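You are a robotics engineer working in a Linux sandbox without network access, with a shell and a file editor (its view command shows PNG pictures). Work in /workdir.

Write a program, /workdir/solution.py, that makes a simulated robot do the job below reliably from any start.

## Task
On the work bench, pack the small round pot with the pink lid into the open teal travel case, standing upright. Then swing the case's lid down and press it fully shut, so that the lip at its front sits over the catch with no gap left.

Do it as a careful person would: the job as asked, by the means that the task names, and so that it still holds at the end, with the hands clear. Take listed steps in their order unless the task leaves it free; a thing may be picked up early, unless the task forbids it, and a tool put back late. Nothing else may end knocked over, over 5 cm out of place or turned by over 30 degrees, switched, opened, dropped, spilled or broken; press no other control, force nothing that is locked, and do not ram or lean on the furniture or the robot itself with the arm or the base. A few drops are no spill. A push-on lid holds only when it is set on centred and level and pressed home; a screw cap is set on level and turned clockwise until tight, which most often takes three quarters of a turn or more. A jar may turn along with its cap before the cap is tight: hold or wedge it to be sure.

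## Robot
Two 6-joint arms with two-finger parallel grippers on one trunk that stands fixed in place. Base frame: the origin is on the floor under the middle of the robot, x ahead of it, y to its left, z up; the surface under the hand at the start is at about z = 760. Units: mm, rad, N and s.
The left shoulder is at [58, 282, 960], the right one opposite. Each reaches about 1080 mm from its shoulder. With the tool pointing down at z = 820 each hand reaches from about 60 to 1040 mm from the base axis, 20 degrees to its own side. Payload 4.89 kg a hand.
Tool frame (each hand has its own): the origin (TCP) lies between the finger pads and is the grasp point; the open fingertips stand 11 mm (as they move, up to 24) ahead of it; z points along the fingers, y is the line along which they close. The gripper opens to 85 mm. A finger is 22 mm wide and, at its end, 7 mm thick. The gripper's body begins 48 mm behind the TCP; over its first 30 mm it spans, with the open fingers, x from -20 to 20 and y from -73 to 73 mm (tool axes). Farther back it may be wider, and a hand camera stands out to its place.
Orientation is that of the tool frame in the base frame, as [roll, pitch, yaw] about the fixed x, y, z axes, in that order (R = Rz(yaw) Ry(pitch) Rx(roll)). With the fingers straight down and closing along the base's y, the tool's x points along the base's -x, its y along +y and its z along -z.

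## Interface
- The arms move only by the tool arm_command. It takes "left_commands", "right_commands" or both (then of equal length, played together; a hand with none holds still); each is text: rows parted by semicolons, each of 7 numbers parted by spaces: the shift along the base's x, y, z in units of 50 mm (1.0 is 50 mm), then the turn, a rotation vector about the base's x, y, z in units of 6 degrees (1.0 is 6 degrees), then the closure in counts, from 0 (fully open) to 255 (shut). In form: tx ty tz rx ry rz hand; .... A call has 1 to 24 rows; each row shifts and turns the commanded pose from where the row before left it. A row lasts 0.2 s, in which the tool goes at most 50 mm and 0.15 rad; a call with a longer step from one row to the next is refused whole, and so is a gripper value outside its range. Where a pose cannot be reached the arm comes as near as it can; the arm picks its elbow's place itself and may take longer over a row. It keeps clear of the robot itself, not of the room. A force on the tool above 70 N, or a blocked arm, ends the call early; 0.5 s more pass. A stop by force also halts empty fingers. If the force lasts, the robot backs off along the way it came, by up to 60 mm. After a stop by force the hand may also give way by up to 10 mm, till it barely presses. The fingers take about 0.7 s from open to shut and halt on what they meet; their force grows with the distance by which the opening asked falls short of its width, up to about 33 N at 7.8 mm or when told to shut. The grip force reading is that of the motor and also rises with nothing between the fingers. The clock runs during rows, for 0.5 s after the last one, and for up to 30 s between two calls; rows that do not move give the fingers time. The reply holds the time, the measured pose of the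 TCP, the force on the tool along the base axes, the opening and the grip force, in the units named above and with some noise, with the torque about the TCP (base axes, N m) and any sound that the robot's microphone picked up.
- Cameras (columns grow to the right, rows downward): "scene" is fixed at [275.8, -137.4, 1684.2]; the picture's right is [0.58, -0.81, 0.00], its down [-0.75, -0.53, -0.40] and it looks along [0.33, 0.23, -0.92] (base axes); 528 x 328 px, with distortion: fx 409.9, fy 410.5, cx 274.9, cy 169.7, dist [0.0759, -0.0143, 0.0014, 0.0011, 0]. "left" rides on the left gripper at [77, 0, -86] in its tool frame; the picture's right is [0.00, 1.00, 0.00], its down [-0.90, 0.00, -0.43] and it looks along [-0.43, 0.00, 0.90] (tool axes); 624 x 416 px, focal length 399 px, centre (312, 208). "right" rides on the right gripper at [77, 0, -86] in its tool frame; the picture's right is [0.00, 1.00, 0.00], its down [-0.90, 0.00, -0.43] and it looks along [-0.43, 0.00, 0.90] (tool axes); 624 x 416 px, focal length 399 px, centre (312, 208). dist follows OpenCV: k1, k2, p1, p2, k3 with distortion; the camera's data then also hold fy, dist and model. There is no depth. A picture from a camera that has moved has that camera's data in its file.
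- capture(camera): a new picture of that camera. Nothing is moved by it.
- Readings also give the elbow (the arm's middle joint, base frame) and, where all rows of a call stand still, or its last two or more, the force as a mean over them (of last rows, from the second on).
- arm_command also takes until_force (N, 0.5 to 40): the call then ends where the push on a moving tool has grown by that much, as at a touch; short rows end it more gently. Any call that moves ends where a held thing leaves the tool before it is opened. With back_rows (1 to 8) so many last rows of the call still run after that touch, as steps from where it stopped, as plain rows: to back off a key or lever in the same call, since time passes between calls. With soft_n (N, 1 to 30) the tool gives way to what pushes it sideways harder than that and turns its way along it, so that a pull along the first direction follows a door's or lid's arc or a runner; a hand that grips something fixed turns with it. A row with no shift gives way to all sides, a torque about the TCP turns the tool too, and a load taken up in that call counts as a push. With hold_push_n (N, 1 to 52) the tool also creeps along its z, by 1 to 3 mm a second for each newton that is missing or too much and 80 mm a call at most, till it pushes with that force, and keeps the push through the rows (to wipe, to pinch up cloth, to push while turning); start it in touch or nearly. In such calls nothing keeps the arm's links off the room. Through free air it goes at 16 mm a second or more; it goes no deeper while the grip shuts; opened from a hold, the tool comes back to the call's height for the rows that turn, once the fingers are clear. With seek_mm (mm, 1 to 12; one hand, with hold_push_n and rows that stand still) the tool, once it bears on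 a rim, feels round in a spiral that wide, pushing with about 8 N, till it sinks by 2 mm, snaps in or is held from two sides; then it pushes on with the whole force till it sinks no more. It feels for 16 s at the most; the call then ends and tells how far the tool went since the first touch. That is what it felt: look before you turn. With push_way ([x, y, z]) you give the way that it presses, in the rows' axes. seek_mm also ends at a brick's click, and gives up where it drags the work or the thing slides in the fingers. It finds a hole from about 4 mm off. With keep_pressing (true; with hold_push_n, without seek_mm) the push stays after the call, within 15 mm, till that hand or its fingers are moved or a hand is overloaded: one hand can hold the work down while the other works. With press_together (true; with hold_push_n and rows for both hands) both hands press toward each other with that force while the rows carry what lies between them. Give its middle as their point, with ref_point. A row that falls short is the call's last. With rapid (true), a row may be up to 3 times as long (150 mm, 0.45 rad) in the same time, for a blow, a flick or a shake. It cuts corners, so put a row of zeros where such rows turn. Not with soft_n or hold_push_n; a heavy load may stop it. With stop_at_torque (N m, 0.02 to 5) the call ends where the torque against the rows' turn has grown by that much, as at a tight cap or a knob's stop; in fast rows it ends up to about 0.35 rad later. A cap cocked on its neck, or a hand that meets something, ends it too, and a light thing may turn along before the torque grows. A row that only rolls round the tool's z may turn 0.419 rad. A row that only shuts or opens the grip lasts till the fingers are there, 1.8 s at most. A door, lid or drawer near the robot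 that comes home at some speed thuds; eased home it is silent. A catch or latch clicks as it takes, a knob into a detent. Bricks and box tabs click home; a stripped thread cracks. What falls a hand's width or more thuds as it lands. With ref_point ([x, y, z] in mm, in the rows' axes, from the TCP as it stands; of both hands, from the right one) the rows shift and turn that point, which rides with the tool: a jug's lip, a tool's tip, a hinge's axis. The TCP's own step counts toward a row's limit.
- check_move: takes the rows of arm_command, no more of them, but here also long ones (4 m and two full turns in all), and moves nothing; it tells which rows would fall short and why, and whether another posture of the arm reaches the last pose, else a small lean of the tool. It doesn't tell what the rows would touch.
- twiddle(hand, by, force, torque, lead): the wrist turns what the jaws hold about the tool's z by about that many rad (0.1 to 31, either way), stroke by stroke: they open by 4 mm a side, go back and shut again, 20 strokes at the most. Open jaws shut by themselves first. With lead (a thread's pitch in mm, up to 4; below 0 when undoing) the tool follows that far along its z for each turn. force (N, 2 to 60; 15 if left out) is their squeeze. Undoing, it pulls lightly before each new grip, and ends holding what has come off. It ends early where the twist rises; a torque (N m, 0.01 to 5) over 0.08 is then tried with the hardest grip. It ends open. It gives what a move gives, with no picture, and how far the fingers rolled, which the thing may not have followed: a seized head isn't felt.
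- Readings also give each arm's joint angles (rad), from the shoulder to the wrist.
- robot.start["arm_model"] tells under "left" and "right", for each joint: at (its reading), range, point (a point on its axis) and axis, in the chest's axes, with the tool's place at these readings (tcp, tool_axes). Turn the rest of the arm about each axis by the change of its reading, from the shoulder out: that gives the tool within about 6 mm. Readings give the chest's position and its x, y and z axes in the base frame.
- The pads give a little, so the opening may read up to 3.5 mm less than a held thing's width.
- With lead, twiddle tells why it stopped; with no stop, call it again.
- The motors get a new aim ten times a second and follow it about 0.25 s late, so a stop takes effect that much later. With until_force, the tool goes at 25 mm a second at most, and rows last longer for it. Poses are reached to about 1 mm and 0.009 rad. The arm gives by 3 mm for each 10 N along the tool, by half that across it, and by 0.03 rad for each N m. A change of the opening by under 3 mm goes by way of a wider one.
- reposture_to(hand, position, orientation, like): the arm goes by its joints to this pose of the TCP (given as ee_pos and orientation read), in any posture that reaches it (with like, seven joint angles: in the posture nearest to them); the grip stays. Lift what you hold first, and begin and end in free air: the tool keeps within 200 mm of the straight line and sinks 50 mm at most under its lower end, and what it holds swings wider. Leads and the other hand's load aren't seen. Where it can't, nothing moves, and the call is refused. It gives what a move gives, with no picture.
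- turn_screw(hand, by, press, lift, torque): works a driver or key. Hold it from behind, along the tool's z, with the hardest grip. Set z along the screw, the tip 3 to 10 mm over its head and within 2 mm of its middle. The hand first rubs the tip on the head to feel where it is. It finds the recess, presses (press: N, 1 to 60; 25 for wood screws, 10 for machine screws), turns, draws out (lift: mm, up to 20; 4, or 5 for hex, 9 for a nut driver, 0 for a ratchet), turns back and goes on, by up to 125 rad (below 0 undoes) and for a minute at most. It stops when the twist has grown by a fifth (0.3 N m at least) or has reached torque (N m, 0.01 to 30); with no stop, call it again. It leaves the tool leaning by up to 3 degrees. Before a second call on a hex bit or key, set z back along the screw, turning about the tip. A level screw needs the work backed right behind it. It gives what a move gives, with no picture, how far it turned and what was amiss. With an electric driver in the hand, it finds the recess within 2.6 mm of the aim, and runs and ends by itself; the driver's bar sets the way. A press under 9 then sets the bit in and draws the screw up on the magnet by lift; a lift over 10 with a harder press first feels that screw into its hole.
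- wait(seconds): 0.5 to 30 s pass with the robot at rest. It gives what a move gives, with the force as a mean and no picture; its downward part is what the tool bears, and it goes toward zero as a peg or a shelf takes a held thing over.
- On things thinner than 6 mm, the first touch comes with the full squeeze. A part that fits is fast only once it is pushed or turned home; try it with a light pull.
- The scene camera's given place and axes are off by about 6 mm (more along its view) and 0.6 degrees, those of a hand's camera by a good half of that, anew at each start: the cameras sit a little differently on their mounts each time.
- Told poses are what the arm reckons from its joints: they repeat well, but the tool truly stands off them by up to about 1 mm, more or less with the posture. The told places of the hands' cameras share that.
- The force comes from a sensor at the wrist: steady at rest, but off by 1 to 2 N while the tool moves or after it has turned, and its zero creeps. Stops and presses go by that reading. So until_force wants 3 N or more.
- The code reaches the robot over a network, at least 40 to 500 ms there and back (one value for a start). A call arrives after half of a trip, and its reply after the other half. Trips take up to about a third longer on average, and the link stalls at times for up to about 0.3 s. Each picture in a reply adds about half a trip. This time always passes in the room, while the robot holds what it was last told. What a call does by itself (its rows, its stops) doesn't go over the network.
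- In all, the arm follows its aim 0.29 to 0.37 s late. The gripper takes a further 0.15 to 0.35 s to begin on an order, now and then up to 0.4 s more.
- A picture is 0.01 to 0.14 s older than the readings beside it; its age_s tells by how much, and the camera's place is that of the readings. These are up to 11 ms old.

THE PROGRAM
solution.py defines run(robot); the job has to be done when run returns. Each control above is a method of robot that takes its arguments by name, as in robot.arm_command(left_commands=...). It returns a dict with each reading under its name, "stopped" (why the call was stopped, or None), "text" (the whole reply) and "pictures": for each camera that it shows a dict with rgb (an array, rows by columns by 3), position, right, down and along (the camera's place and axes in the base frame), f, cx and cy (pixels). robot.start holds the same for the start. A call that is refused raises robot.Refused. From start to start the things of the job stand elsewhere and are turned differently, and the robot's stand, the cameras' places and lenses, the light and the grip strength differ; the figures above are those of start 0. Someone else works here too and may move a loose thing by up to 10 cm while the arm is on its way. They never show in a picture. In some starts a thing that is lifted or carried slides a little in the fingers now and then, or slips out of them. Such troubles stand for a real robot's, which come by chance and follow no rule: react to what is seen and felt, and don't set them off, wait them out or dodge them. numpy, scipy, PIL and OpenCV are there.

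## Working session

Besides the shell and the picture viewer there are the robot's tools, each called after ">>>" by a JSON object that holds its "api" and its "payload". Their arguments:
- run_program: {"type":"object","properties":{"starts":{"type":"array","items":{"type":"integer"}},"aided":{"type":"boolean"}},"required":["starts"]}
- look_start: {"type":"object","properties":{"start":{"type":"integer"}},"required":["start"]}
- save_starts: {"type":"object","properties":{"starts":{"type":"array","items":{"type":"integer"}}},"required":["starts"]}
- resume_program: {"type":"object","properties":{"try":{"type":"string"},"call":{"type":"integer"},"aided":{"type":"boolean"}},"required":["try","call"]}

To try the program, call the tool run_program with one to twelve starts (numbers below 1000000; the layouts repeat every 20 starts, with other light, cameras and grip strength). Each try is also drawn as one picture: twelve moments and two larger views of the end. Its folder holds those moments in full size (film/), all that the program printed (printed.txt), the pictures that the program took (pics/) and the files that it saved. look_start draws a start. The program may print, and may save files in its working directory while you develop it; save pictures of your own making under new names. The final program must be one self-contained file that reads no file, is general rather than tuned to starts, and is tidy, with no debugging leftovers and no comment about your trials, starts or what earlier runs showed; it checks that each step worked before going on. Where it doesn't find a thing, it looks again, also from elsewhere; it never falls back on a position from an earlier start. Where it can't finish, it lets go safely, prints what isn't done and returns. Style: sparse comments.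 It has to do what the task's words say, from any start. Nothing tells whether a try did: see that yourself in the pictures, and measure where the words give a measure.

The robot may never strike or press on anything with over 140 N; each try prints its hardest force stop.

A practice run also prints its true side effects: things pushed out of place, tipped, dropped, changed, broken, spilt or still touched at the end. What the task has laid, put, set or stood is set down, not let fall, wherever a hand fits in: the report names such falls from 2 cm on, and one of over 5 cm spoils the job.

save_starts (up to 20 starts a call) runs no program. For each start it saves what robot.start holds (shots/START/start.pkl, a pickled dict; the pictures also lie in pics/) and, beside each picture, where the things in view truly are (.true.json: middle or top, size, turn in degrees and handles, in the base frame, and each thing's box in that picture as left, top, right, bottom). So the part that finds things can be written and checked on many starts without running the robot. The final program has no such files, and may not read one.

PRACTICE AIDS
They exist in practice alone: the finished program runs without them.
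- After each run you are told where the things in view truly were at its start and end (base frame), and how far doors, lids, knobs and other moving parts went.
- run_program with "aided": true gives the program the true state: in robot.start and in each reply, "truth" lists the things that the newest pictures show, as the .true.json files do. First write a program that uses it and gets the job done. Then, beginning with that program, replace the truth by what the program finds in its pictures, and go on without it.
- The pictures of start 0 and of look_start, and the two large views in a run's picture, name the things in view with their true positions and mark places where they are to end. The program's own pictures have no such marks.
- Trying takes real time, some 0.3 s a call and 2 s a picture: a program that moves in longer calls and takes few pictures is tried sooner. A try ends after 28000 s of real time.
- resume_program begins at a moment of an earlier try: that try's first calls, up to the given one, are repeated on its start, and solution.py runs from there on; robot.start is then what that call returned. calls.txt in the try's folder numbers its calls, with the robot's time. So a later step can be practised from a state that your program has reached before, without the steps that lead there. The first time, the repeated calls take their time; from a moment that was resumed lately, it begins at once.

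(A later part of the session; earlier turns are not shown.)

View /workdir/dev/hands_left.png

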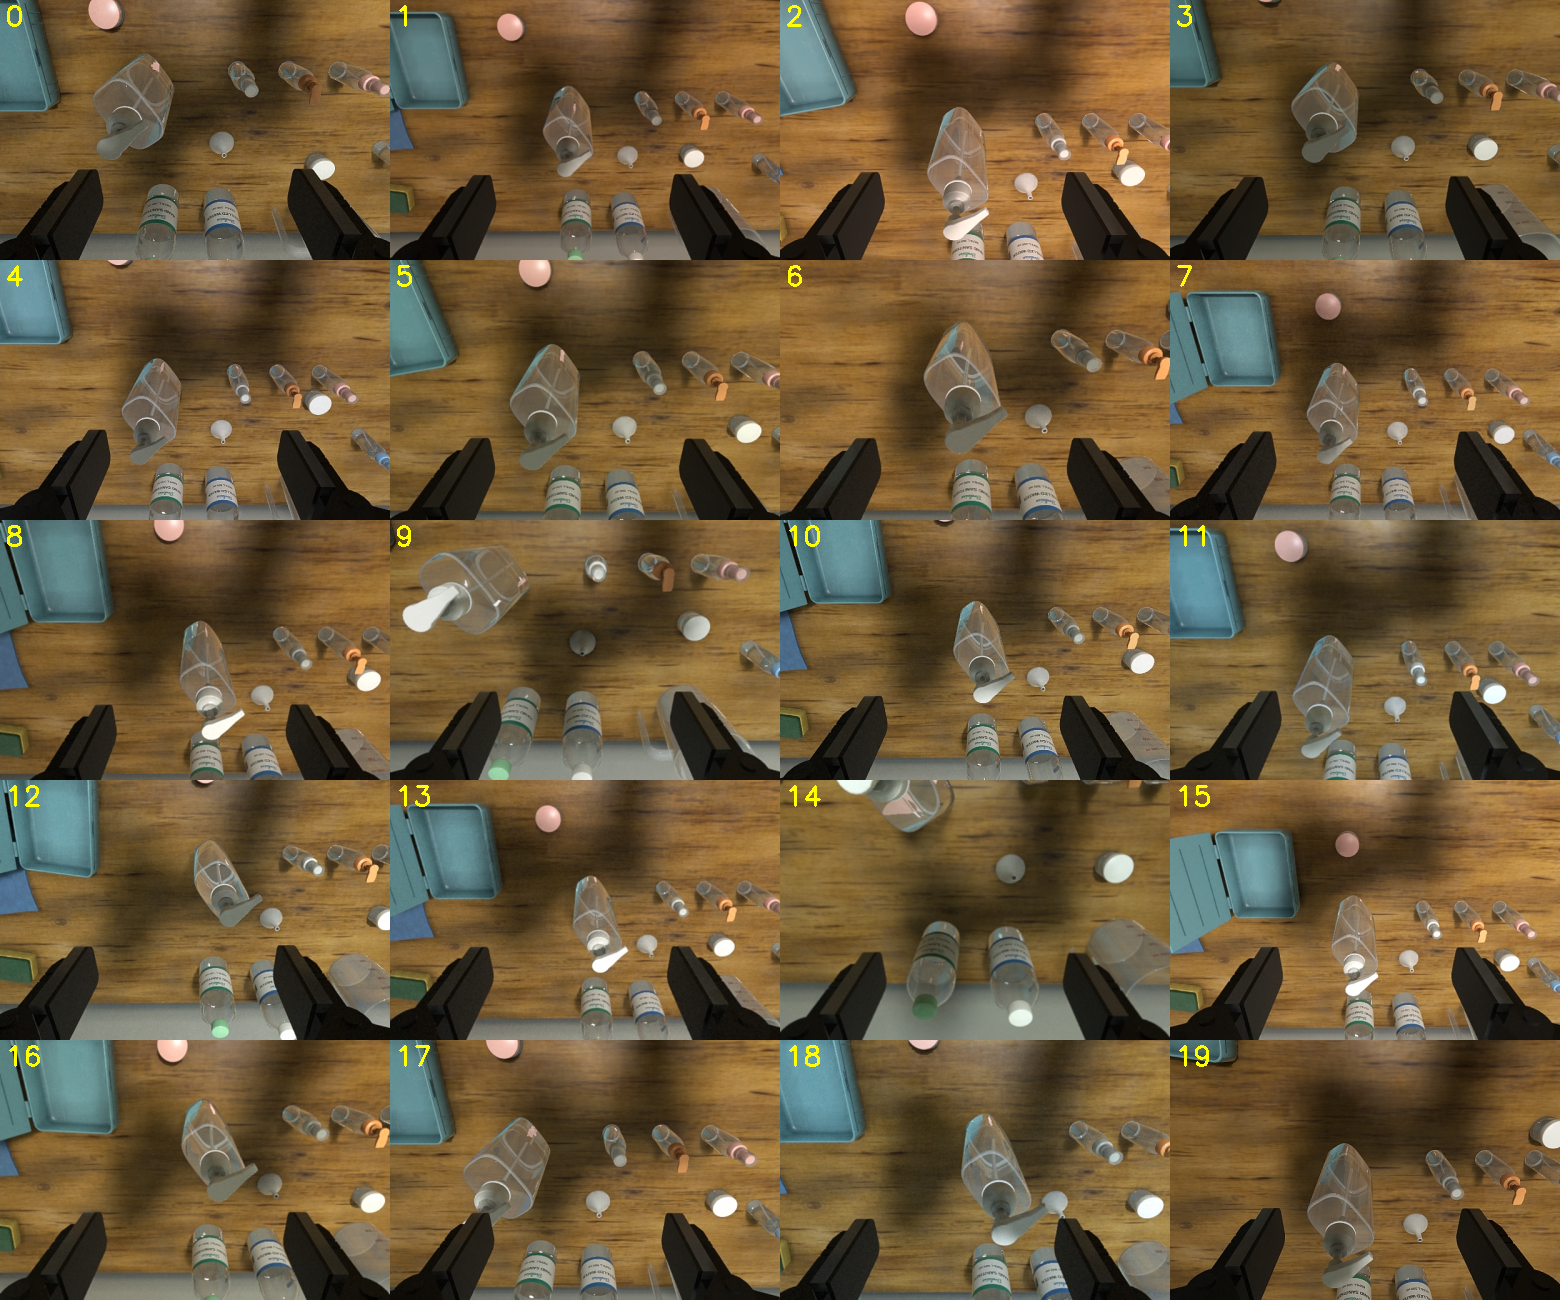

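View /workdir/dev/hands_right.png

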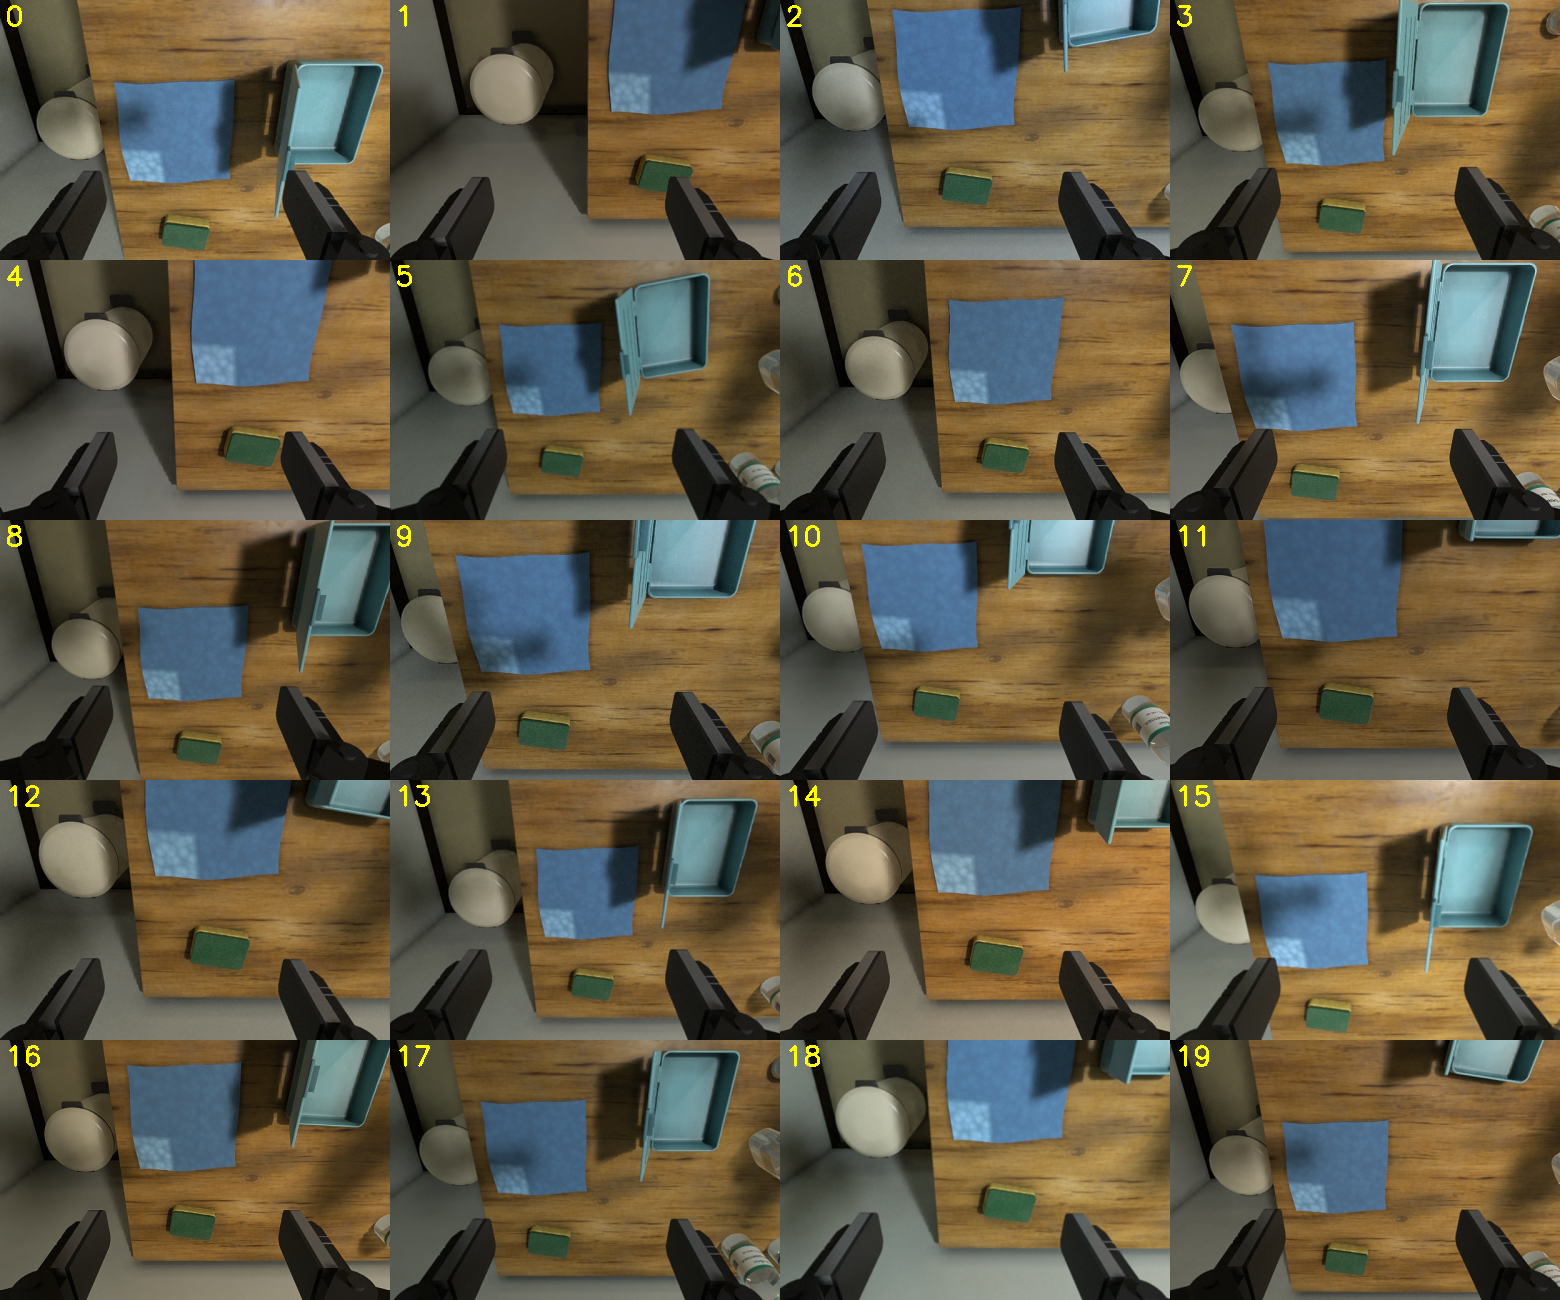

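```bash
cd /workdir; cat > dev/lib0.py <<'E'
import numpy as np, cv2, pickle, json
from scipy.spatial.transform import Rotation as Rot
DOWN=np.diag([-1.,1,-1])
def rz(a): return Rot.from_euler('z',a,degrees=True).as_matrix()
def rx(a): return Rot.from_euler('x',a,degrees=True).as_matrix()
def ry(a): return Rot.from_euler('y',a,degrees=True).as_matrix()
class R_:
    def __init__(s,robot):
        s.r=robot; s.last=robot.start; s.grip={'left':0,'right':0}; s.n=0
    def pos(s,h): return np.array(s.last[h+'_ee_pos'],float)
    def rot(s,h): return Rot.from_euler('xyz',s.last[h+'_orientation']).as_matrix()
    def rows(s,h,path,step=40,turn=0.12,grip=None):
        if grip is not None: s.grip[h]=grip
        p,R=s.pos(h),s.rot(h); out=[]
        for q,Q in path:
            Q=R if Q is None else Q
            d=np.array(q,float)-p; w=Rot.from_matrix(Q@R.T).as_rotvec()
            n=max(1,int(np.ceil(max(np.linalg.norm(d)/step,np.linalg.norm(w)/turn))))
            out+=[' '.join('%.5f'%v for v in [*(d/n/50),*(np.degrees(w)/n/6)])+' %d'%s.grip[h]]*n
            p,R=np.array(q,float),Q
        return out
    def go(s,h,path,step=40,turn=0.12,grip=None,still=0,**kw):
        rows=s.rows(h,path,step,turn,grip)+['0 0 0 0 0 0 %d'%s.grip[h]]*still
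        for i in range(0,len(rows),24):
            s.last=s.r.arm_command(**{h+'_commands':';'.join(rows[i:i+24])},**kw)
            if s.last['stopped']: break
        l=s.last
        print(f"[{l['clock']}] {h} -> {np.round(path[-1][0],1)} at {l[h+'_ee_pos']} F {l[h+'_force']} w {l[h+'_grip_width']} gf {l[h+'_grip_force']} stop {l['stopped']} pics {list(l.get('pictures',{}))}", {k:l[k] for k in l if 'sound' in k or 'heard' in k})
        return l
    def cap(s,c,name=None):
        r=s.r.capture(camera=c); s.last={**s.last,**r}
        p=r['pictures'][c]; s.n+=1
        pickle.dump(dict(pic=p,truth=r.get('truth'),rest={k:v for k,v in r.items() if k not in('pictures','truth')}),open(f"v{s.n:02d}_{c}_{name}.pkl",'wb'))
        return p
def thing(r,n):
    t=r['truth']
    if isinstance(t,dict): t=t['things']
    for x in t:
        if x['name']==n: return x
def look_pose(target,dist,R):
    al=R@np.array([-0.43,0,0.903]); cam=np.array(target)-dist*al
    return cam-R@np.array([77,0,-86.])
E
cat dev/lib0.py > solution.py; cat >> solution.py <<'E'
def run(robot):
    b=R_(robot)
    print(type(robot.start['truth']), str(robot.start['truth'])[:500])
    c=np.array(thing(robot.start,'case')['top']); pot=np.array(thing(robot.start,'pink-lidded travel pot')['centre'])
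    R=DOWN
    l=b.go('left',[(look_pose(pot+[0,-60,0],380,R),R)])
    print(l['text']); print(l.keys())
    b.cap('left','over')
    print(b.last['text'])
    b.go('left',[(pot+[0,0,120],R)]); b.cap('left','pot120')
    b.go('left',[(pot+[0,0,60],R)]); b.cap('left','pot60')
    b.go('left',[(pot+[0,0,250],R)])
    b.go('right',[([450,-450,1100],R)])
    b.go('left',[(c+[0,40,250],R)]); b.cap('left','case250')
    R=rz(-90)@DOWN
    b.go('left',[(c+[0,40,250],R)]); b.cap('left','case250r')
    b.go('left',[(c+[0,40,140],R)]); b.cap('left','case140r')
    R=rz(-90)@ry(-25)@DOWN
    b.go('left',[(c+[0,90,140],R)]); b.cap('left','tilt')
    b.go('left',[(c+[0,90,90],R)]); b.cap('left','tilt2')
    b.cap('scene','end')
E
```

```text
(no output)
```

>>> {"api": "run_program", "payload": {"starts": [8], "aided": true}}

```text
start 8: the program ran to its end; ended at 23 s after 19 calls; force stops 0; side effects: none; picture: runs/002_start8/film.png
truly, at the start (base frame, mm): pink-lidded travel pot middle [435.0, 150.0, 777.0], turned 180.0 degrees; case top [495.0, -20.0, 764.0], turned 180.0 degrees; travel case lid middle [495.0, -107.0, 872.0], turned to 108.0 degrees (shut 0.0, open 108.0); large white pump head middle [632.0, 210.0, 992.0], slid to -0.0 (shut 0.0, open 14.0); large white pump top middle [635.0, 205.0, 869.0], turned -146.0 degrees; travel case snap lip middle [495.0, -122.0, 935.0], slid to -0.0 (shut 0.0, open 2.0); large white-topped pump bottle middle [635.0, 205.0, 858.0], turned -146.0 degrees; white spray button middle [620.0, 350.0, 871.0], slid to -0.0 (shut 0.0, open 5.0); clear spray cover middle [620.0, 350.0, 867.0], turned 165.0 degrees; white spray top middle [620.0, 350.0, 813.0], turned 165.0 degrees; pink pot lid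 middle [435.0, 150.0, 791.0], turned 180.0 degrees; small orange pump middle [625.0, 435.0, 871.0], slid to -0.0 (shut 0.0, open 6.0); small white-topped spray bottle middle [620.0, 350.0, 805.0], turned 165.0 degrees; blue cleaning cloth middle [642.0, -262.0, 763.0], its own corners [[538.0, -164.0, 763.0], [542.0, -361.0, 763.0], [741.0, -357.0, 763.0], [736.0, -160.0, 764.0]], 100% lying open; orange pump top middle [620.0, 435.0, 812.0], turned 4.0 degrees; travel case middle [495.0, -20.0, 784.0], turned 180.0 degrees
truly, at the end (base frame, mm): pink-lidded travel pot middle [435.0, 150.0, 777.0], turned 180.0 degrees; case top [495.0, -20.0, 764.0], turned 180.0 degrees; travel case lid middle [495.0, -107.0, 872.0], turned to 108.0 degrees (shut 0.0, open 108.0); pink pot lid middle [435.0, 150.0, 791.0], turned 180.0 degrees; travel case middle [495.0, -20.0, 784.0], turned 180.0 degrees; large white-topped pump bottle middle [635.0, 205.0, 858.0], turned -146.0 degrees; travel case snap lip middle [495.0, -122.0, 935.0], slid to -0.0 (shut 0.0, open 2.0); large white pump top middle [635.0, 205.0, 869.0], turned -146.0 degrees; large white pump head middle [632.0, 210.0, 992.0], slid to -0.0 (shut 0.0, open 14.0); white spray top middle [620.0, 350.0, 813.0], turned 165.0 degrees; white spray button middle [620.0, 350.0, 871.0], slid to -0.0 (shut 0.0, open 5.0); blue cleaning cloth middle [642.0, -262.0, 763.0], its own corners [[538.0, -164.0, 763.0], [542.0, -361.0, 763.0], [741.0, -357.0, 763.0], [736.0, -160.0, 764.0]], 100% lying open; orange pump top middle [620.0, 435.0, 812.0], turned 4.0 degrees; small orange pump middle [625.0, 435.0, 871.0], slid to -0.0 (shut 0.0, open 6.0); small orange-topped lotion bottle middle [620.0, 435.0, 805.0], turned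 4.0 degrees; sanitiser refill bottle middle [890.0, 210.0, 848.0], turned -90.0 degrees
truly, parts that move: travel case lid turns from 0 (shut) to 108 (open) degrees: 108 at the start, 108 to 108 on the way, 108 at the end; large white pump head slides from 0 (shut) to 14 (open) mm: -0 at the start, -0 to -0 on the way, -0 at the end; travel case snap lip slides from 0 (shut) to 2 (open) mm: -0 at the start, -0 to -0 on the way, -0 at the end; white spray button slides from 0 (shut) to 5 (open) mm: -0 at the start, -0 to -0 on the way, -0 at the end; small orange pump slides from 0 (shut) to 6 (open) mm: -0 at the start, -0 to -0 on the way, -0 at the end
s': [[495.0, -129.0, 937.0]], 'moves': 'turns', 'axis': [1.0, 0.0, 0.0], 'pivot': [495.0, -85.0, 809.0], 'now': 108.0, 'shut_open': [0.0, 108.0]}, {'name': 'large white pump head', 'centre': [
[2.0] left -> [ 348.6   90.  1034.1] at [348.0, 89.8, 1034.3] F [0.3, 0.4, 0.5] w 85.2 gf 0.0 stop None pics [] {}
clock: 2.0
left_ee_pos: [348.0, 89.8, 1034.3]
left_orientation: [-3.141, 0.002, -3.141]
left_force: [0.3, 0.4, 0.5]
left_ft_torque: [-0.05, 0.07, 0.0]
left_grip_width: 85.2
left_grip_force: 0.0
left_joint angles: [0.545, -0.143, 0.0, 1.984, 1.841, 1.573, 0.543]
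left_elbow: [4.0, 446.0, 1380.8]
right_ee_pos: [497.6, -257.3, 1106.1]
right_orientation: [3.141, 0.0, 3.139]
right_force: [0.2, -0.1, -0.1]
right_ft_torque: [0.02, 0.05, -0.01]
right_grip_width: 85.2
right_grip_force: 0.1
right_joint angles: [0.065, -0.101, 0.0, 1.761, 1.66, 1.571, 0.066]
right_elbow: [17.1, -416.0, 1383.0]
left joints allow a turn about the tool's z of: [3.491, -2.443]
chest position: [0.0, -0.1, 960.1]
chest axes: [[1.0, 0.0, 0.0], [0.0, 1.0, 0.0], [0.0, 0.0, 1.0]]
dict_keys(['stopped', 'text', 'clock', 'left_ee_pos', 'left_orientation', 'left_force', 'left_ft_torque', 'left_grip_width', 'left_grip_force', 'left_joint angles', 'left_elbow', 'right_ee_pos', 'right_orientation', 'right_force', 'right_ft_torque', 'right_grip_width', 'right_grip_force', 'right_joint angles', 'right_elbow', "left joints allow a turn about the tool's z of", 'chest position', 'chest axes', 'truth', 'pictures'])
taken
[4.3] left -> [435. 150. 897.] at [434.9, 150.1, 897.1] F [-0.3, 0.2, 0.6] w 85.2 gf 0.0 stop None pics [] {}
[6.0] left -> [435. 150. 837.] at [435.8, 150.2, 836.9] F [0.3, 0.0, 0.9] w 85.2 gf 0.0 stop None pics [] {}
[8.4] left -> [ 435.  150. 1027.] at [434.1, 150.2, 1027.2] F [0.2, 0.2, 0.0] w 85.2 gf 0.0 stop None pics [] {}
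[10.3] right -> [ 450 -450 1100] at [450.7, -450.4, 1100.0] F [0.5, 0.3, 0.2] w 85.2 gf 0.0 stop None pics [] {}
[12.0] left -> [ 495.   20. 1014.] at [495.1, 19.3, 1013.8] F [0.6, 0.4, 0.3] w 85.2 gf 0.1 stop None pics [] {}
[16.1] left -> [ 495.   20. 1014.] at [494.8, 21.3, 1014.1] F [-0.2, -1.1, 2.3] w 85.2 gf 0.1 stop None pics [] {}
[18.0] left -> [495.  20. 904.] at [495.6, 19.8, 903.5] F [0.5, -1.6, 2.1] w 85.2 gf 0.0 stop None pics [] {}
[20.1] left -> [495.  70. 904.] at [495.0, 71.1, 905.1] F [0.2, -1.9, 1.4] w 85.2 gf 0.1 stop None pics [] {}
[21.8] left -> [495.  70. 854.] at [494.8, 69.3, 853.3] F [0.3, -1.1, 1.6] w 85.2 gf 0.0 stop None pics [] {}
```

```bash
cd /workdir; ls runs/002_start8 runs/002_start8/*/; cat runs/002_start8/calls.txt | cut -c1-200; head -c 600 runs/002_start8/printed.txt; cat > dev/mont.py <<'E'
import sys,glob,pickle,cv2,numpy as np
fs=sorted(glob.glob(sys.argv[1]+'/v*.pkl'))
if len(sys.argv)>3: fs=[fs[int(i)] for i in sys.argv[3].split(',')]
ims=[]
for f in fs:
    im=pickle.load(open(f,'rb'))['pic']['rgb'][...,::-1]
    im=cv2.resize(im,(624,416)).copy(); cv2.putText(im,f.split('/')[-1][:-4],(5,15),0,0.5,(0,255,255),1); ims.append(im)
n=3 if len(ims)>4 else 2
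while len(ims)%n: ims.append(np.zeros_like(ims[0]))
cv2.imwrite(sys.argv[2],np.vstack([np.hstack(ims[i:i+n]) for i in range(0,len(ims),n)]))
E
python3 dev/mont.py runs/002_start8 dev/m.png
```

```text
runs/002_start8:
calls.txt
film
film.png
pics
printed.txt
solution.py
v01_left_over.pkl
v02_left_pot120.pkl
v03_left_pot60.pkl
v04_left_case250.pkl
v05_left_case250r.pkl
v06_left_case140r.pkl
v07_left_tilt.pkl
v08_left_tilt2.pkl
v09_scene_end.pkl

runs/002_start8/film/:
00_0s.png
01_0s.png
02_6s.png
03_6s.png
04_12s.png
05_12s.png
06_18s.png
07_18s.png
08_22s.png
09_22s.png
10_23s.png
11_23s.png

runs/002_start8/pics/:
000_left.json
000_left.png
000_right.json
000_right.png
000_scene.json
000_scene.png
002_left.json
002_left.png
004_left.json
004_left.png
007_left.json
007_left.png
012_left.json
012_left.png
014_left.json
014_left.png
017_left.json
017_left.png
019_left.json
019_left.png
021_left.json
021_left.png
022_scene.json
022_scene.png
1 2.0 s arm_command
2 2.3 s capture
3 4.3 s arm_command
4 4.5 s capture
5 6.0 s arm_command
6 6.2 s capture
7 8.4 s arm_command
8 10.3 s arm_command
9 12.0 s arm_command
10 12.3 s capture
11 16.1 s arm_command
12 16.4 s capture
13 18.0 s arm_command
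14 18.2 s capture
15 20.1 s arm_command
16 20.4 s capture
17 21.8 s arm_command
18 22.1 s capture
19 22.4 s capture
<class 'list'> [{'name': 'pink-lidded travel pot', 'centre': [435.0, 150.0, 777.0], 'size': [42.0, 42.0, 34.0], 'yaw': 180.0, 'tilt': 0, 'foot_top_z': [760.0, 794.0]}, {'name': 'case', 'top': [495.0, -20.0, 764.0], 'size': [164.0, 119.0], 'yaw': 180.0}, {'name': 'travel case lid', 'centre': [495.0, -107.0, 872.0], 'handles': [[495.0, -129.0, 937.0]], 'moves': 'turns', 'axis': [1.0, 0.0, 0.0], 'pivot': [495.0, -85.0, 809.0], 'now': 108.0, 'shut_open': [0.0, 108.0]}, {'name': 'large white pump head', 'centre': [
[2.0] left -> [ 348.6   90.  1034.1] at [348.0, 89.8, 1034.3] F [0.3, 0.4, 0.5] w 85
```

View /workdir/dev/m.png

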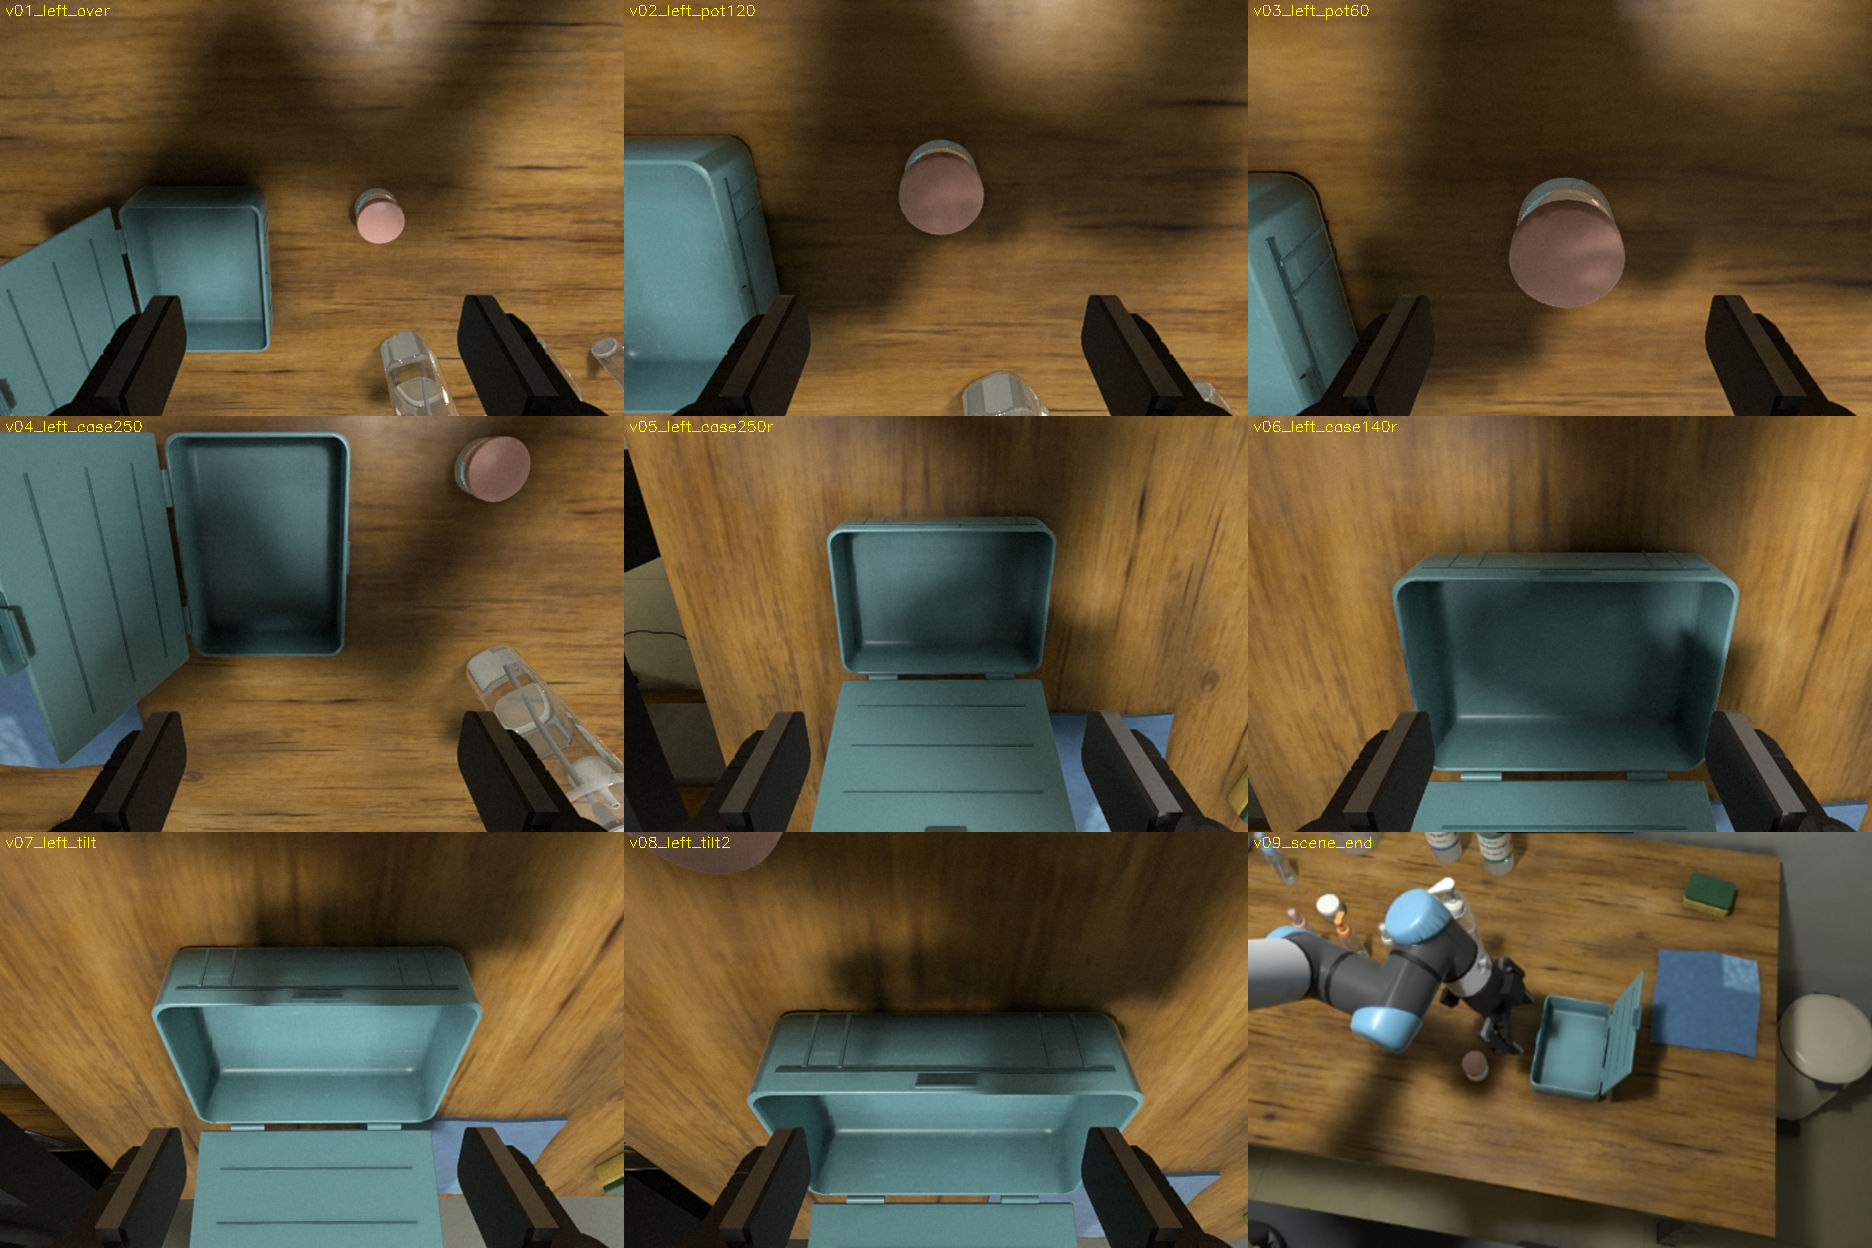

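```bash
cd /workdir; cat dev/lib0.py > solution.py; cat >> solution.py <<'E'
def st(b):
    t=b.last
    print('    ',[(x['name'][-8:],x.get('centre',x.get('top')),x.get('now'),x.get('yaw')) for x in t['truth'] if 'case' in x['name'] or 'pink-l' in x['name']])
    ex=[l for l in t['text'].split('\n') if not l.startswith(('left_','right_','chest','clock','left j','right j'))]
    if ex: print('     text',ex, [k for k in t if not k.startswith(('left','right','chest'))])
def run(robot):
    b=R_(robot)
    c=np.array(thing(robot.start,'case')['top']); pot=np.array(thing(robot.start,'pink-lidded travel pot')['centre'])
    b.go('right',[([450,-400,1100],DOWN)])
    R=rz(-90)@DOWN
    b.go('left',[(pot+[0,0,300],R),(pot+[0,0,70],R)],grip=50)
    b.go('left',[(pot+[0,0,10],R)],step=20); b.cap('left','around')
    b.go('left',[(pot+[0,0,10],R)],grip=255,still=3); b.cap('left','held'); st(b)
    b.go('left',[(pot+[0,0,90],R)],step=20,still=3); b.cap('left','lift'); st(b)
    b.go('left',[([c[0],c[1],867],R)],step=25); b.cap('left','overcase'); st(b)
    b.go('left',[([c[0],c[1],800],R)],step=20)
    b.go('left',[([c[0],c[1],786],R)],step=2,until_force=4); b.cap('left','down'); st(b)
    b.go('left',[(b.pos('left'),R)],grip=80,still=3); st(b)
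    b.go('left',[([c[0],c[1]+5,900],R),([c[0],c[1]+30,960],R)]); b.cap('left','placed'); st(b)
    R2=rz(-90)@ry(-25)@DOWN
    b.go('left',[(c+[0,230,200],R2)]); b.cap('left','front')
    piv=c+[0,-65,45]
    def arc(a,r=112,off=24+8): 
        a=np.radians(a); return piv+[0,r*np.cos(a),r*np.sin(a)+22]
    b.go('right',[(piv+[0,-75,200],DOWN)],grip=255)
    b.go('right',[(piv+[0,-75,130],DOWN)]); b.cap('right','behind')
    for a in [110,100,90,80,70,55,40,25,15]:
        b.go('right',[(arc(a),DOWN)],step=8,still=2); b.cap('scene','a%d'%a); st(b)
    b.cap('left','a15'); b.cap('right','a15')
E
```

```text
(no output)
```

>>> {"api": "run_program", "payload": {"starts": [8], "aided": true}}

```text
start 8: the program ran to its end; ended at 55 s after 41 calls; force stops 0; side effects: none; picture: runs/003_start8/film.png
truly, at the start (base frame, mm): pink-lidded travel pot middle [435.0, 150.0, 777.0], turned 180.0 degrees; case top [495.0, -20.0, 764.0], turned 180.0 degrees; travel case lid middle [495.0, -107.0, 872.0], turned to 108.0 degrees (shut 0.0, open 108.0); large white pump head middle [632.0, 210.0, 992.0], slid to -0.0 (shut 0.0, open 14.0); large white pump top middle [635.0, 205.0, 869.0], turned -146.0 degrees; travel case snap lip middle [495.0, -122.0, 935.0], slid to -0.0 (shut 0.0, open 2.0); large white-topped pump bottle middle [635.0, 205.0, 858.0], turned -146.0 degrees; white spray button middle [620.0, 350.0, 871.0], slid to -0.0 (shut 0.0, open 5.0); clear spray cover middle [620.0, 350.0, 867.0], turned 165.0 degrees; white spray top middle [620.0, 350.0, 813.0], turned 165.0 degrees; pink pot lid middle [435.0, 150.0, 791.0], turned 180.0 degrees; small orange pump middle [625.0, 435.0, 871.0], slid to -0.0 (shut 0.0, open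 6.0); small white-topped spray bottle middle [620.0, 350.0, 805.0], turned 165.0 degrees; blue cleaning cloth middle [642.0, -262.0, 763.0], its own corners [[538.0, -164.0, 763.0], [542.0, -361.0, 763.0], [741.0, -357.0, 763.0], [736.0, -160.0, 764.0]], 100% lying open; orange pump top middle [620.0, 435.0, 812.0], turned 4.0 degrees; travel case middle [495.0, -20.0, 784.0], turned 180.0 degrees
truly, at the end (base frame, mm): travel case lid middle [495.0, -19.0, 812.0], turned to 1.2 degrees (shut 0.0, open 108.0); travel case snap lip middle [495.0, 47.0, 807.0], slid to 0.7 (shut 0.0, open 2.0); travel case middle [495.0, -20.0, 784.0], turned 180.0 degrees; large white pump head middle [632.0, 210.0, 992.0], slid to -0.0 (shut 0.0, open 14.0); large white pump top middle [635.0, 205.0, 869.0], turned -146.0 degrees; large white-topped pump bottle middle [635.0, 205.0, 858.0], turned -146.0 degrees; small orange-topped lotion bottle middle [620.0, 435.0, 805.0], turned 4.0 degrees; blue cleaning cloth middle [642.0, -262.0, 763.0], its own corners [[538.0, -164.0, 763.0], [542.0, -361.0, 763.0], [741.0, -357.0, 763.0], [736.0, -160.0, 764.0]], 100% lying open; small funnel middle [760.0, 330.0, 783.0], turned 180.0 degrees; small pink-topped spray bottle middle [620.0, 520.0, 805.0], turned -170.0 degrees; sanitiser refill bottle middle [890.0, 210.0, 848.0], turned -90.0 degrees; water refill bottle middle [900.0, 330.0, 848.0], turned -96.0 degrees
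truly, parts that move: travel case lid turns from 0 (shut) to 108 (open) degrees: 108 at the start, 1.2 to 108 on the way, 1.2 at the end; large white pump head slides from 0 (shut) to 14 (open) mm: -0 at the start, -0 to -0 on the way, -0 at the end; travel case snap lip slides from 0 (shut) to 2 (open) mm: -0 at the start, -0 to 0.7 on the way, 0.7 at the end; white spray button slides from 0 (shut) to 5 (open) mm: -0 at the start, -0 to -0 on the way, -0 at the end; small orange pump slides from 0 (shut) to 6 (open) mm: -0 at the start, -0 to -0 on the way, -0 at the end
 -180.0), ('case', [495.0, -20.0, 764.0], None, 180.0), ('case lid', [495.0, -67.0, 873.0], 73.2, None), ('snap lip', [495.0, -43.0, 933.0], -0.0, None), ('vel case', [495.0, -20.0, 784.0], None, 180.0)]
     text ['taken'] ['stopped', 'text', 'clock', 'truth', 'pictures', 'taken']
[43.8] right -> [495.  -46.7 936.2] at [494.8, -46.0, 936.3] F [0.3, -0.1, 0.5] w 0.0 gf 23.4 stop None pics [] {}
     [('avel pot', [494.0, -20.0, 781.0], None, -180.0), ('case', [495.0, -20.0, 764.0], None, 180.0), ('case lid', [495.0, -57.0, 869.0], 64.0, None), ('snap lip', [495.0, -24.0, 925.0], -0.0, None), ('vel case', [495.0, -20.0, 784.0], None, 180.0)]
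     text ['taken'] ['stopped', 'text', 'clock', 'truth', 'pictures', 'taken']
[46.3] right -> [495.  -20.8 922.7] at [495.8, -21.2, 923.1] F [0.3, -0.1, 0.0] w 0.0 gf 23.5 stop None pics [] {}
     [('avel pot', [494.0, -20.0, 781.0], None, -180.0), ('case', [495.0, -20.0, 764.0], None, 180.0), ('case lid', [495.0, -19.0, 812.0], 1.2, None), ('snap lip', [495.0, 47.0, 807.0], 0.7, None), ('vel case', [495.0, -20.0, 784.0], None, 180.0)]
     text ['taken'] ['stopped', 'text', 'clock', 'truth', 'pictures', 'taken']
[48.9] right -> [4.95e+02 8.00e-01 9.03e+02] at [494.8, 0.5, 902.9] F [0.0, 0.0, 0.0] w 0.0 gf 22.9 stop None pics [] {}
     [('avel pot', [494.0, -20.0, 781.0], None, -180.0), ('case', [495.0, -20.0, 764.0], None, 180.0), ('case lid', [495.0, -19.0, 812.0], 1.2, None), ('snap lip', [495.0, 47.0, 807.0], 0.7, None), ('vel case', [495.0, -20.0, 784.0], None, 180.0)]
     text ['taken'] ['stopped', 'text', 'clock', 'truth', 'pictures', 'taken']
[51.4] right -> [495.   16.5 878.3] at [495.2, 16.3, 878.5] F [0.5, -0.3, 0.3] w 0.0 gf 23.3 stop None pics [] {}
     [('avel pot', [494.0, -20.0, 781.0], None, -180.0), ('case', [495.0, -20.0, 764.0], None, 180.0), ('case lid', [495.0, -19.0, 812.0], 1.2, None), ('snap lip', [495.0, 47.0, 807.0], 0.7, None), ('vel case', [495.0, -20.0, 784.0], None, 180.0)]
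     text ['taken'] ['stopped', 'text', 'clock', 'truth', 'pictures', 'taken']
[53.6] right -> [495.   23.2 860. ] at [495.3, 24.0, 859.7] F [0.0, -0.3, 0.3] w 0.0 gf 23.5 stop None pics [] {}
     [('avel pot', [494.0, -20.0, 781.0], None, -180.0), ('case', [495.0, -20.0, 764.0], None, 180.0), ('case lid', [495.0, -19.0, 812.0], 1.2, None), ('snap lip', [495.0, 47.0, 807.0], 0.7, None), ('vel case', [495.0, -20.0, 784.0], None, 180.0)]
     text ['taken'] ['stopped', 'text', 'clock', 'truth', 'pictures', 'taken']
```

```bash
cd /workdir; cut -c1-330 runs/003_start8/printed.txt | grep -v "text \['taken"; python3 dev/mont.py runs/003_start8 dev/m.png 0,1,2,3,4,5,6,7,12,14,17,18
```

```text
[1.6] right -> [ 450 -400 1100] at [450.6, -399.9, 1099.8] F [-0.2, 0.2, 0.0] w 85.2 gf 0.1 stop None pics [] {}
[6.6] left -> [435. 150. 847.] at [434.4, 150.3, 847.6] F [0.6, -1.4, 3.0] w 68.4 gf 0.1 stop None pics [] {}
[8.3] left -> [435. 150. 787.] at [435.1, 150.2, 787.4] F [0.4, -1.3, 2.7] w 68.4 gf 0.0 stop None pics [] {}
[11.1] left -> [435. 150. 787.] at [435.0, 149.4, 786.5] F [0.3, -1.4, 2.5] w 43.9 gf 36.8 stop None pics [] {}
     [('avel pot', [435.0, 149.0, 777.0], None, -180.0), ('case', [495.0, -20.0, 764.0], None, 180.0), ('case lid', [495.0, -107.0, 872.0], 108.0, None), ('vel case', [495.0, -20.0, 784.0], None, 180.0), ('snap lip', [495.0, -122.0, 935.0], -0.0, None)]
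[14.0] left -> [435. 150. 867.] at [434.8, 150.1, 867.2] F [0.1, -1.3, 1.9] w 43.9 gf 37.3 stop None pics [] {}
     [('avel pot', [435.0, 150.0, 858.0], None, -180.0), ('case', [495.0, -20.0, 764.0], None, 180.0), ('case lid', [495.0, -107.0, 872.0], 108.0, None), ('vel case', [495.0, -20.0, 784.0], None, 180.0), ('snap lip', [495.0, -122.0, 935.0], -0.0, None)]
[16.9] left -> [495. -20. 867.] at [494.4, -20.3, 867.0] F [-0.2, -1.4, 2.7] w 43.9 gf 36.9 stop None pics [] {}
     [('avel pot', [494.0, -21.0, 857.0], None, 180.0), ('case', [495.0, -20.0, 764.0], None, 180.0), ('case lid', [495.0, -107.0, 872.0], 108.0, None), ('vel case', [495.0, -20.0, 784.0], None, 180.0), ('snap lip', [495.0, -122.0, 935.0], -0.0, None)]
[19.1] left -> [495. -20. 800.] at [495.5, -20.1, 800.2] F [0.2, -1.4, 2.3] w 43.9 gf 37.4 stop None pics [] {}
[21.5] left -> [495. -20. 786.] at [494.7, -19.8, 790.7] F [0.3, 0.3, 0.9] w 43.9 gf 36.6 stop stopped in row 8 (left hand): the force on the tool changed by as much as was asked; the commanded pose now lies on the row's line, as far along as the tool got pics [] {}
     [('avel pot', [494.0, -20.0, 781.0], None, -180.0), ('case', [495.0, -20.0, 764.0], None, 180.0), ('case lid', [495.0, -107.0, 872.0], 108.0, None), ('vel case', [495.0, -20.0, 784.0], None, 180.0), ('snap lip', [495.0, -122.0, 935.0], -0.0, None)]
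[23.6] left -> [494.7 -19.8 790.7] at [494.7, -19.8, 790.7] F [-0.1, 0.0, 0.1] w 58.3 gf 0.0 stop None pics [] {}
     [('avel pot', [494.0, -20.0, 781.0], None, -180.0), ('case', [495.0, -20.0, 764.0], None, 180.0), ('case lid', [495.0, -107.0, 872.0], 108.0, None), ('vel case', [495.0, -20.0, 784.0], None, 180.0), ('snap lip', [495.0, -122.0, 935.0], -0.0, None)]
[25.5] left -> [495.  10. 960.] at [494.7, 10.4, 959.4] F [-0.3, 0.0, -0.8] w 58.3 gf 0.1 stop None pics [] {}
     [('avel pot', [494.0, -20.0, 781.0], None, -180.0), ('case', [495.0, -20.0, 764.0], None, 180.0), ('case lid', [495.0, -107.0, 872.0], 108.0, None), ('snap lip', [495.0, -122.0, 935.0], -0.0, None), ('vel case', [495.0, -20.0, 784.0], None, 180.0)]
[27.8] left -> [495. 210. 964.] at [495.5, 209.4, 964.1] F [0.1, -0.7, -1.1] w 58.3 gf 0.1 stop None pics [] {}
[30.5] right -> [ 495. -160. 1009.] at [494.6, -160.4, 1008.7] F [-0.3, 0.2, -0.1] w 0.0 gf 23.0 stop None pics [] {}
[31.9] right -> [ 495. -160.  939.] at [496.2, -160.2, 939.1] F [0.7, 0.7, 0.4] w 0.0 gf 22.8 stop None pics [] {}
[34.5] right -> [ 495.  -123.3  936.2] at [494.4, -123.3, 936.3] F [0.0, -0.2, -0.2] w 0.0 gf 23.1 stop None pics [] {}
     [('avel pot', [494.0, -20.0, 781.0], None, -180.0), ('case', [495.0, -20.0, 764.0], None, 180.0), ('case lid', [495.0, -97.0, 874.0], 98.7, None), ('snap lip', [495.0, -101.0, 939.0], -0.0, None), ('vel case', [495.0, -20.0, 784.0], None, 180.0)]
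[36.9] right -> [ 495.  -104.4  941.3] at [495.2, -104.6, 941.3] F [0.4, -0.4, -0.3] w 0.0 gf 23.3 stop None pics [] {}
     [('avel pot', [494.0, -20.0, 781.0], None, -180.0), ('case', [495.0, -20.0, 764.0], None, 180.0), ('case lid', [495.0, -88.0, 875.0], 91.1, None), ('snap lip', [495.0, -83.0, 940.0], -0.0, None), ('vel case', [495.0, -20.0, 784.0], None, 180.0)]
[39.1] right -> [495. -85. 943.] at [494.9, -84.8, 943.4] F [-0.2, -0.1, -0.1] w 0.0 gf 23.4 stop None pics [] {}
     [('avel pot', [494.0, -20.0, 781.0], None, -180.0), ('case', [495.0, -20.0, 764.0], None, 180.0), ('case lid', [495.0, -78.0, 875.0], 82.2, None), ('snap lip', [495.0, -63.0, 938.0], -0.0, None), ('vel case', [495.0, -20.0, 784.0], None, 180.0)]
[41.5] right -> [495.  -65.6 941.3] at [494.6, -65.5, 940.8] F [0.1, -0.1, -0.1] w 0.0 gf 22.9 stop None pics [] {}
     [('avel pot', [494.0, -20.0, 781.0], None, -180.0), ('case', [495.0, -20.0, 764.0], None, 180.0), ('case lid', [495.0, -67.0, 873.0], 73.2, None), ('snap lip', [495.0, -43.0, 933.0], -0.0, None), ('vel case', [495.0, -20.0, 784.0], None, 180.0)]
[43.8] right -> [495.  -46.7 936.2] at [494.8, -46.0, 936.3] F [0.3, -0.1, 0.5] w 0.0 gf 23.4 stop None pics [] {}
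     [('avel pot', [494.0, -20.0, 781.0], None, -180.0), ('case', [495.0, -20.0, 764.0], None, 180.0), ('case lid', [495.0, -57.0, 869.0], 64.0, None), ('snap lip', [495.0, -24.0, 925.0], -0.0, None), ('vel case', [495.0, -20.0, 784.0], None, 180.0)]
[46.3] right -> [495.  -20.8 922.7] at [495.8, -21.2, 923.1] F [0.3, -0.1, 0.0] w 0.0 gf 23.5 stop None pics [] {}
     [('avel pot', [494.0, -20.0, 781.0], None, -180.0), ('case', [495.0, -20.0, 764.0], None, 180.0), ('case lid', [495.0, -19.0, 812.0], 1.2, None), ('snap lip', [495.0, 47.0, 807.0], 0.7, None), ('vel case', [495.0, -20.0, 784.0], None, 180.0)]
[48.9] right -> [4.95e+02 8.00e-01 9.03e+02] at [494.8, 0.5, 902.9] F [0.0, 0.0, 0.0] w 0.0 gf 22.9 stop None pics [] {}
     [('avel pot', [494.0, -20.0, 781.0], None, -180.0), ('case', [495.0, -20.0, 764.0], None, 180.0), ('case lid', [495.0, -19.0, 812.0], 1.2, None), ('snap lip', [495.0, 47.0, 807.0], 0.7, None), ('vel case', [495.0, -20.0, 784.0], None, 180.0)]
[51.4] right -> [495.   16.5 878.3] at [495.2, 16.3, 878.5] F [0.5, -0.3, 0.3] w 0.0 gf 23.3 stop None pics [] {}
     [('avel pot', [494.0, -20.0, 781.0], None, -180.0), ('case', [495.0, -20.0, 764.0], None, 180.0), ('case lid', [495.0, -19.0, 812.0], 1.2, None), ('snap lip', [495.0, 47.0, 807.0], 0.7, None), ('vel case', [495.0, -20.0, 784.0], None, 180.0)]
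[53.6] right -> [495.   23.2 860. ] at [495.3, 24.0, 859.7] F [0.0, -0.3, 0.3] w 0.0 gf 23.5 stop None pics [] {}
     [('avel pot', [494.0, -20.0, 781.0], None, -180.0), ('case', [495.0, -20.0, 764.0], None, 180.0), ('case lid', [495.0, -19.0, 812.0], 1.2, None), ('snap lip', [495.0, 47.0, 807.0], 0.7, None), ('vel case', [495.0, -20.0, 784.0], None, 180.0)]
```

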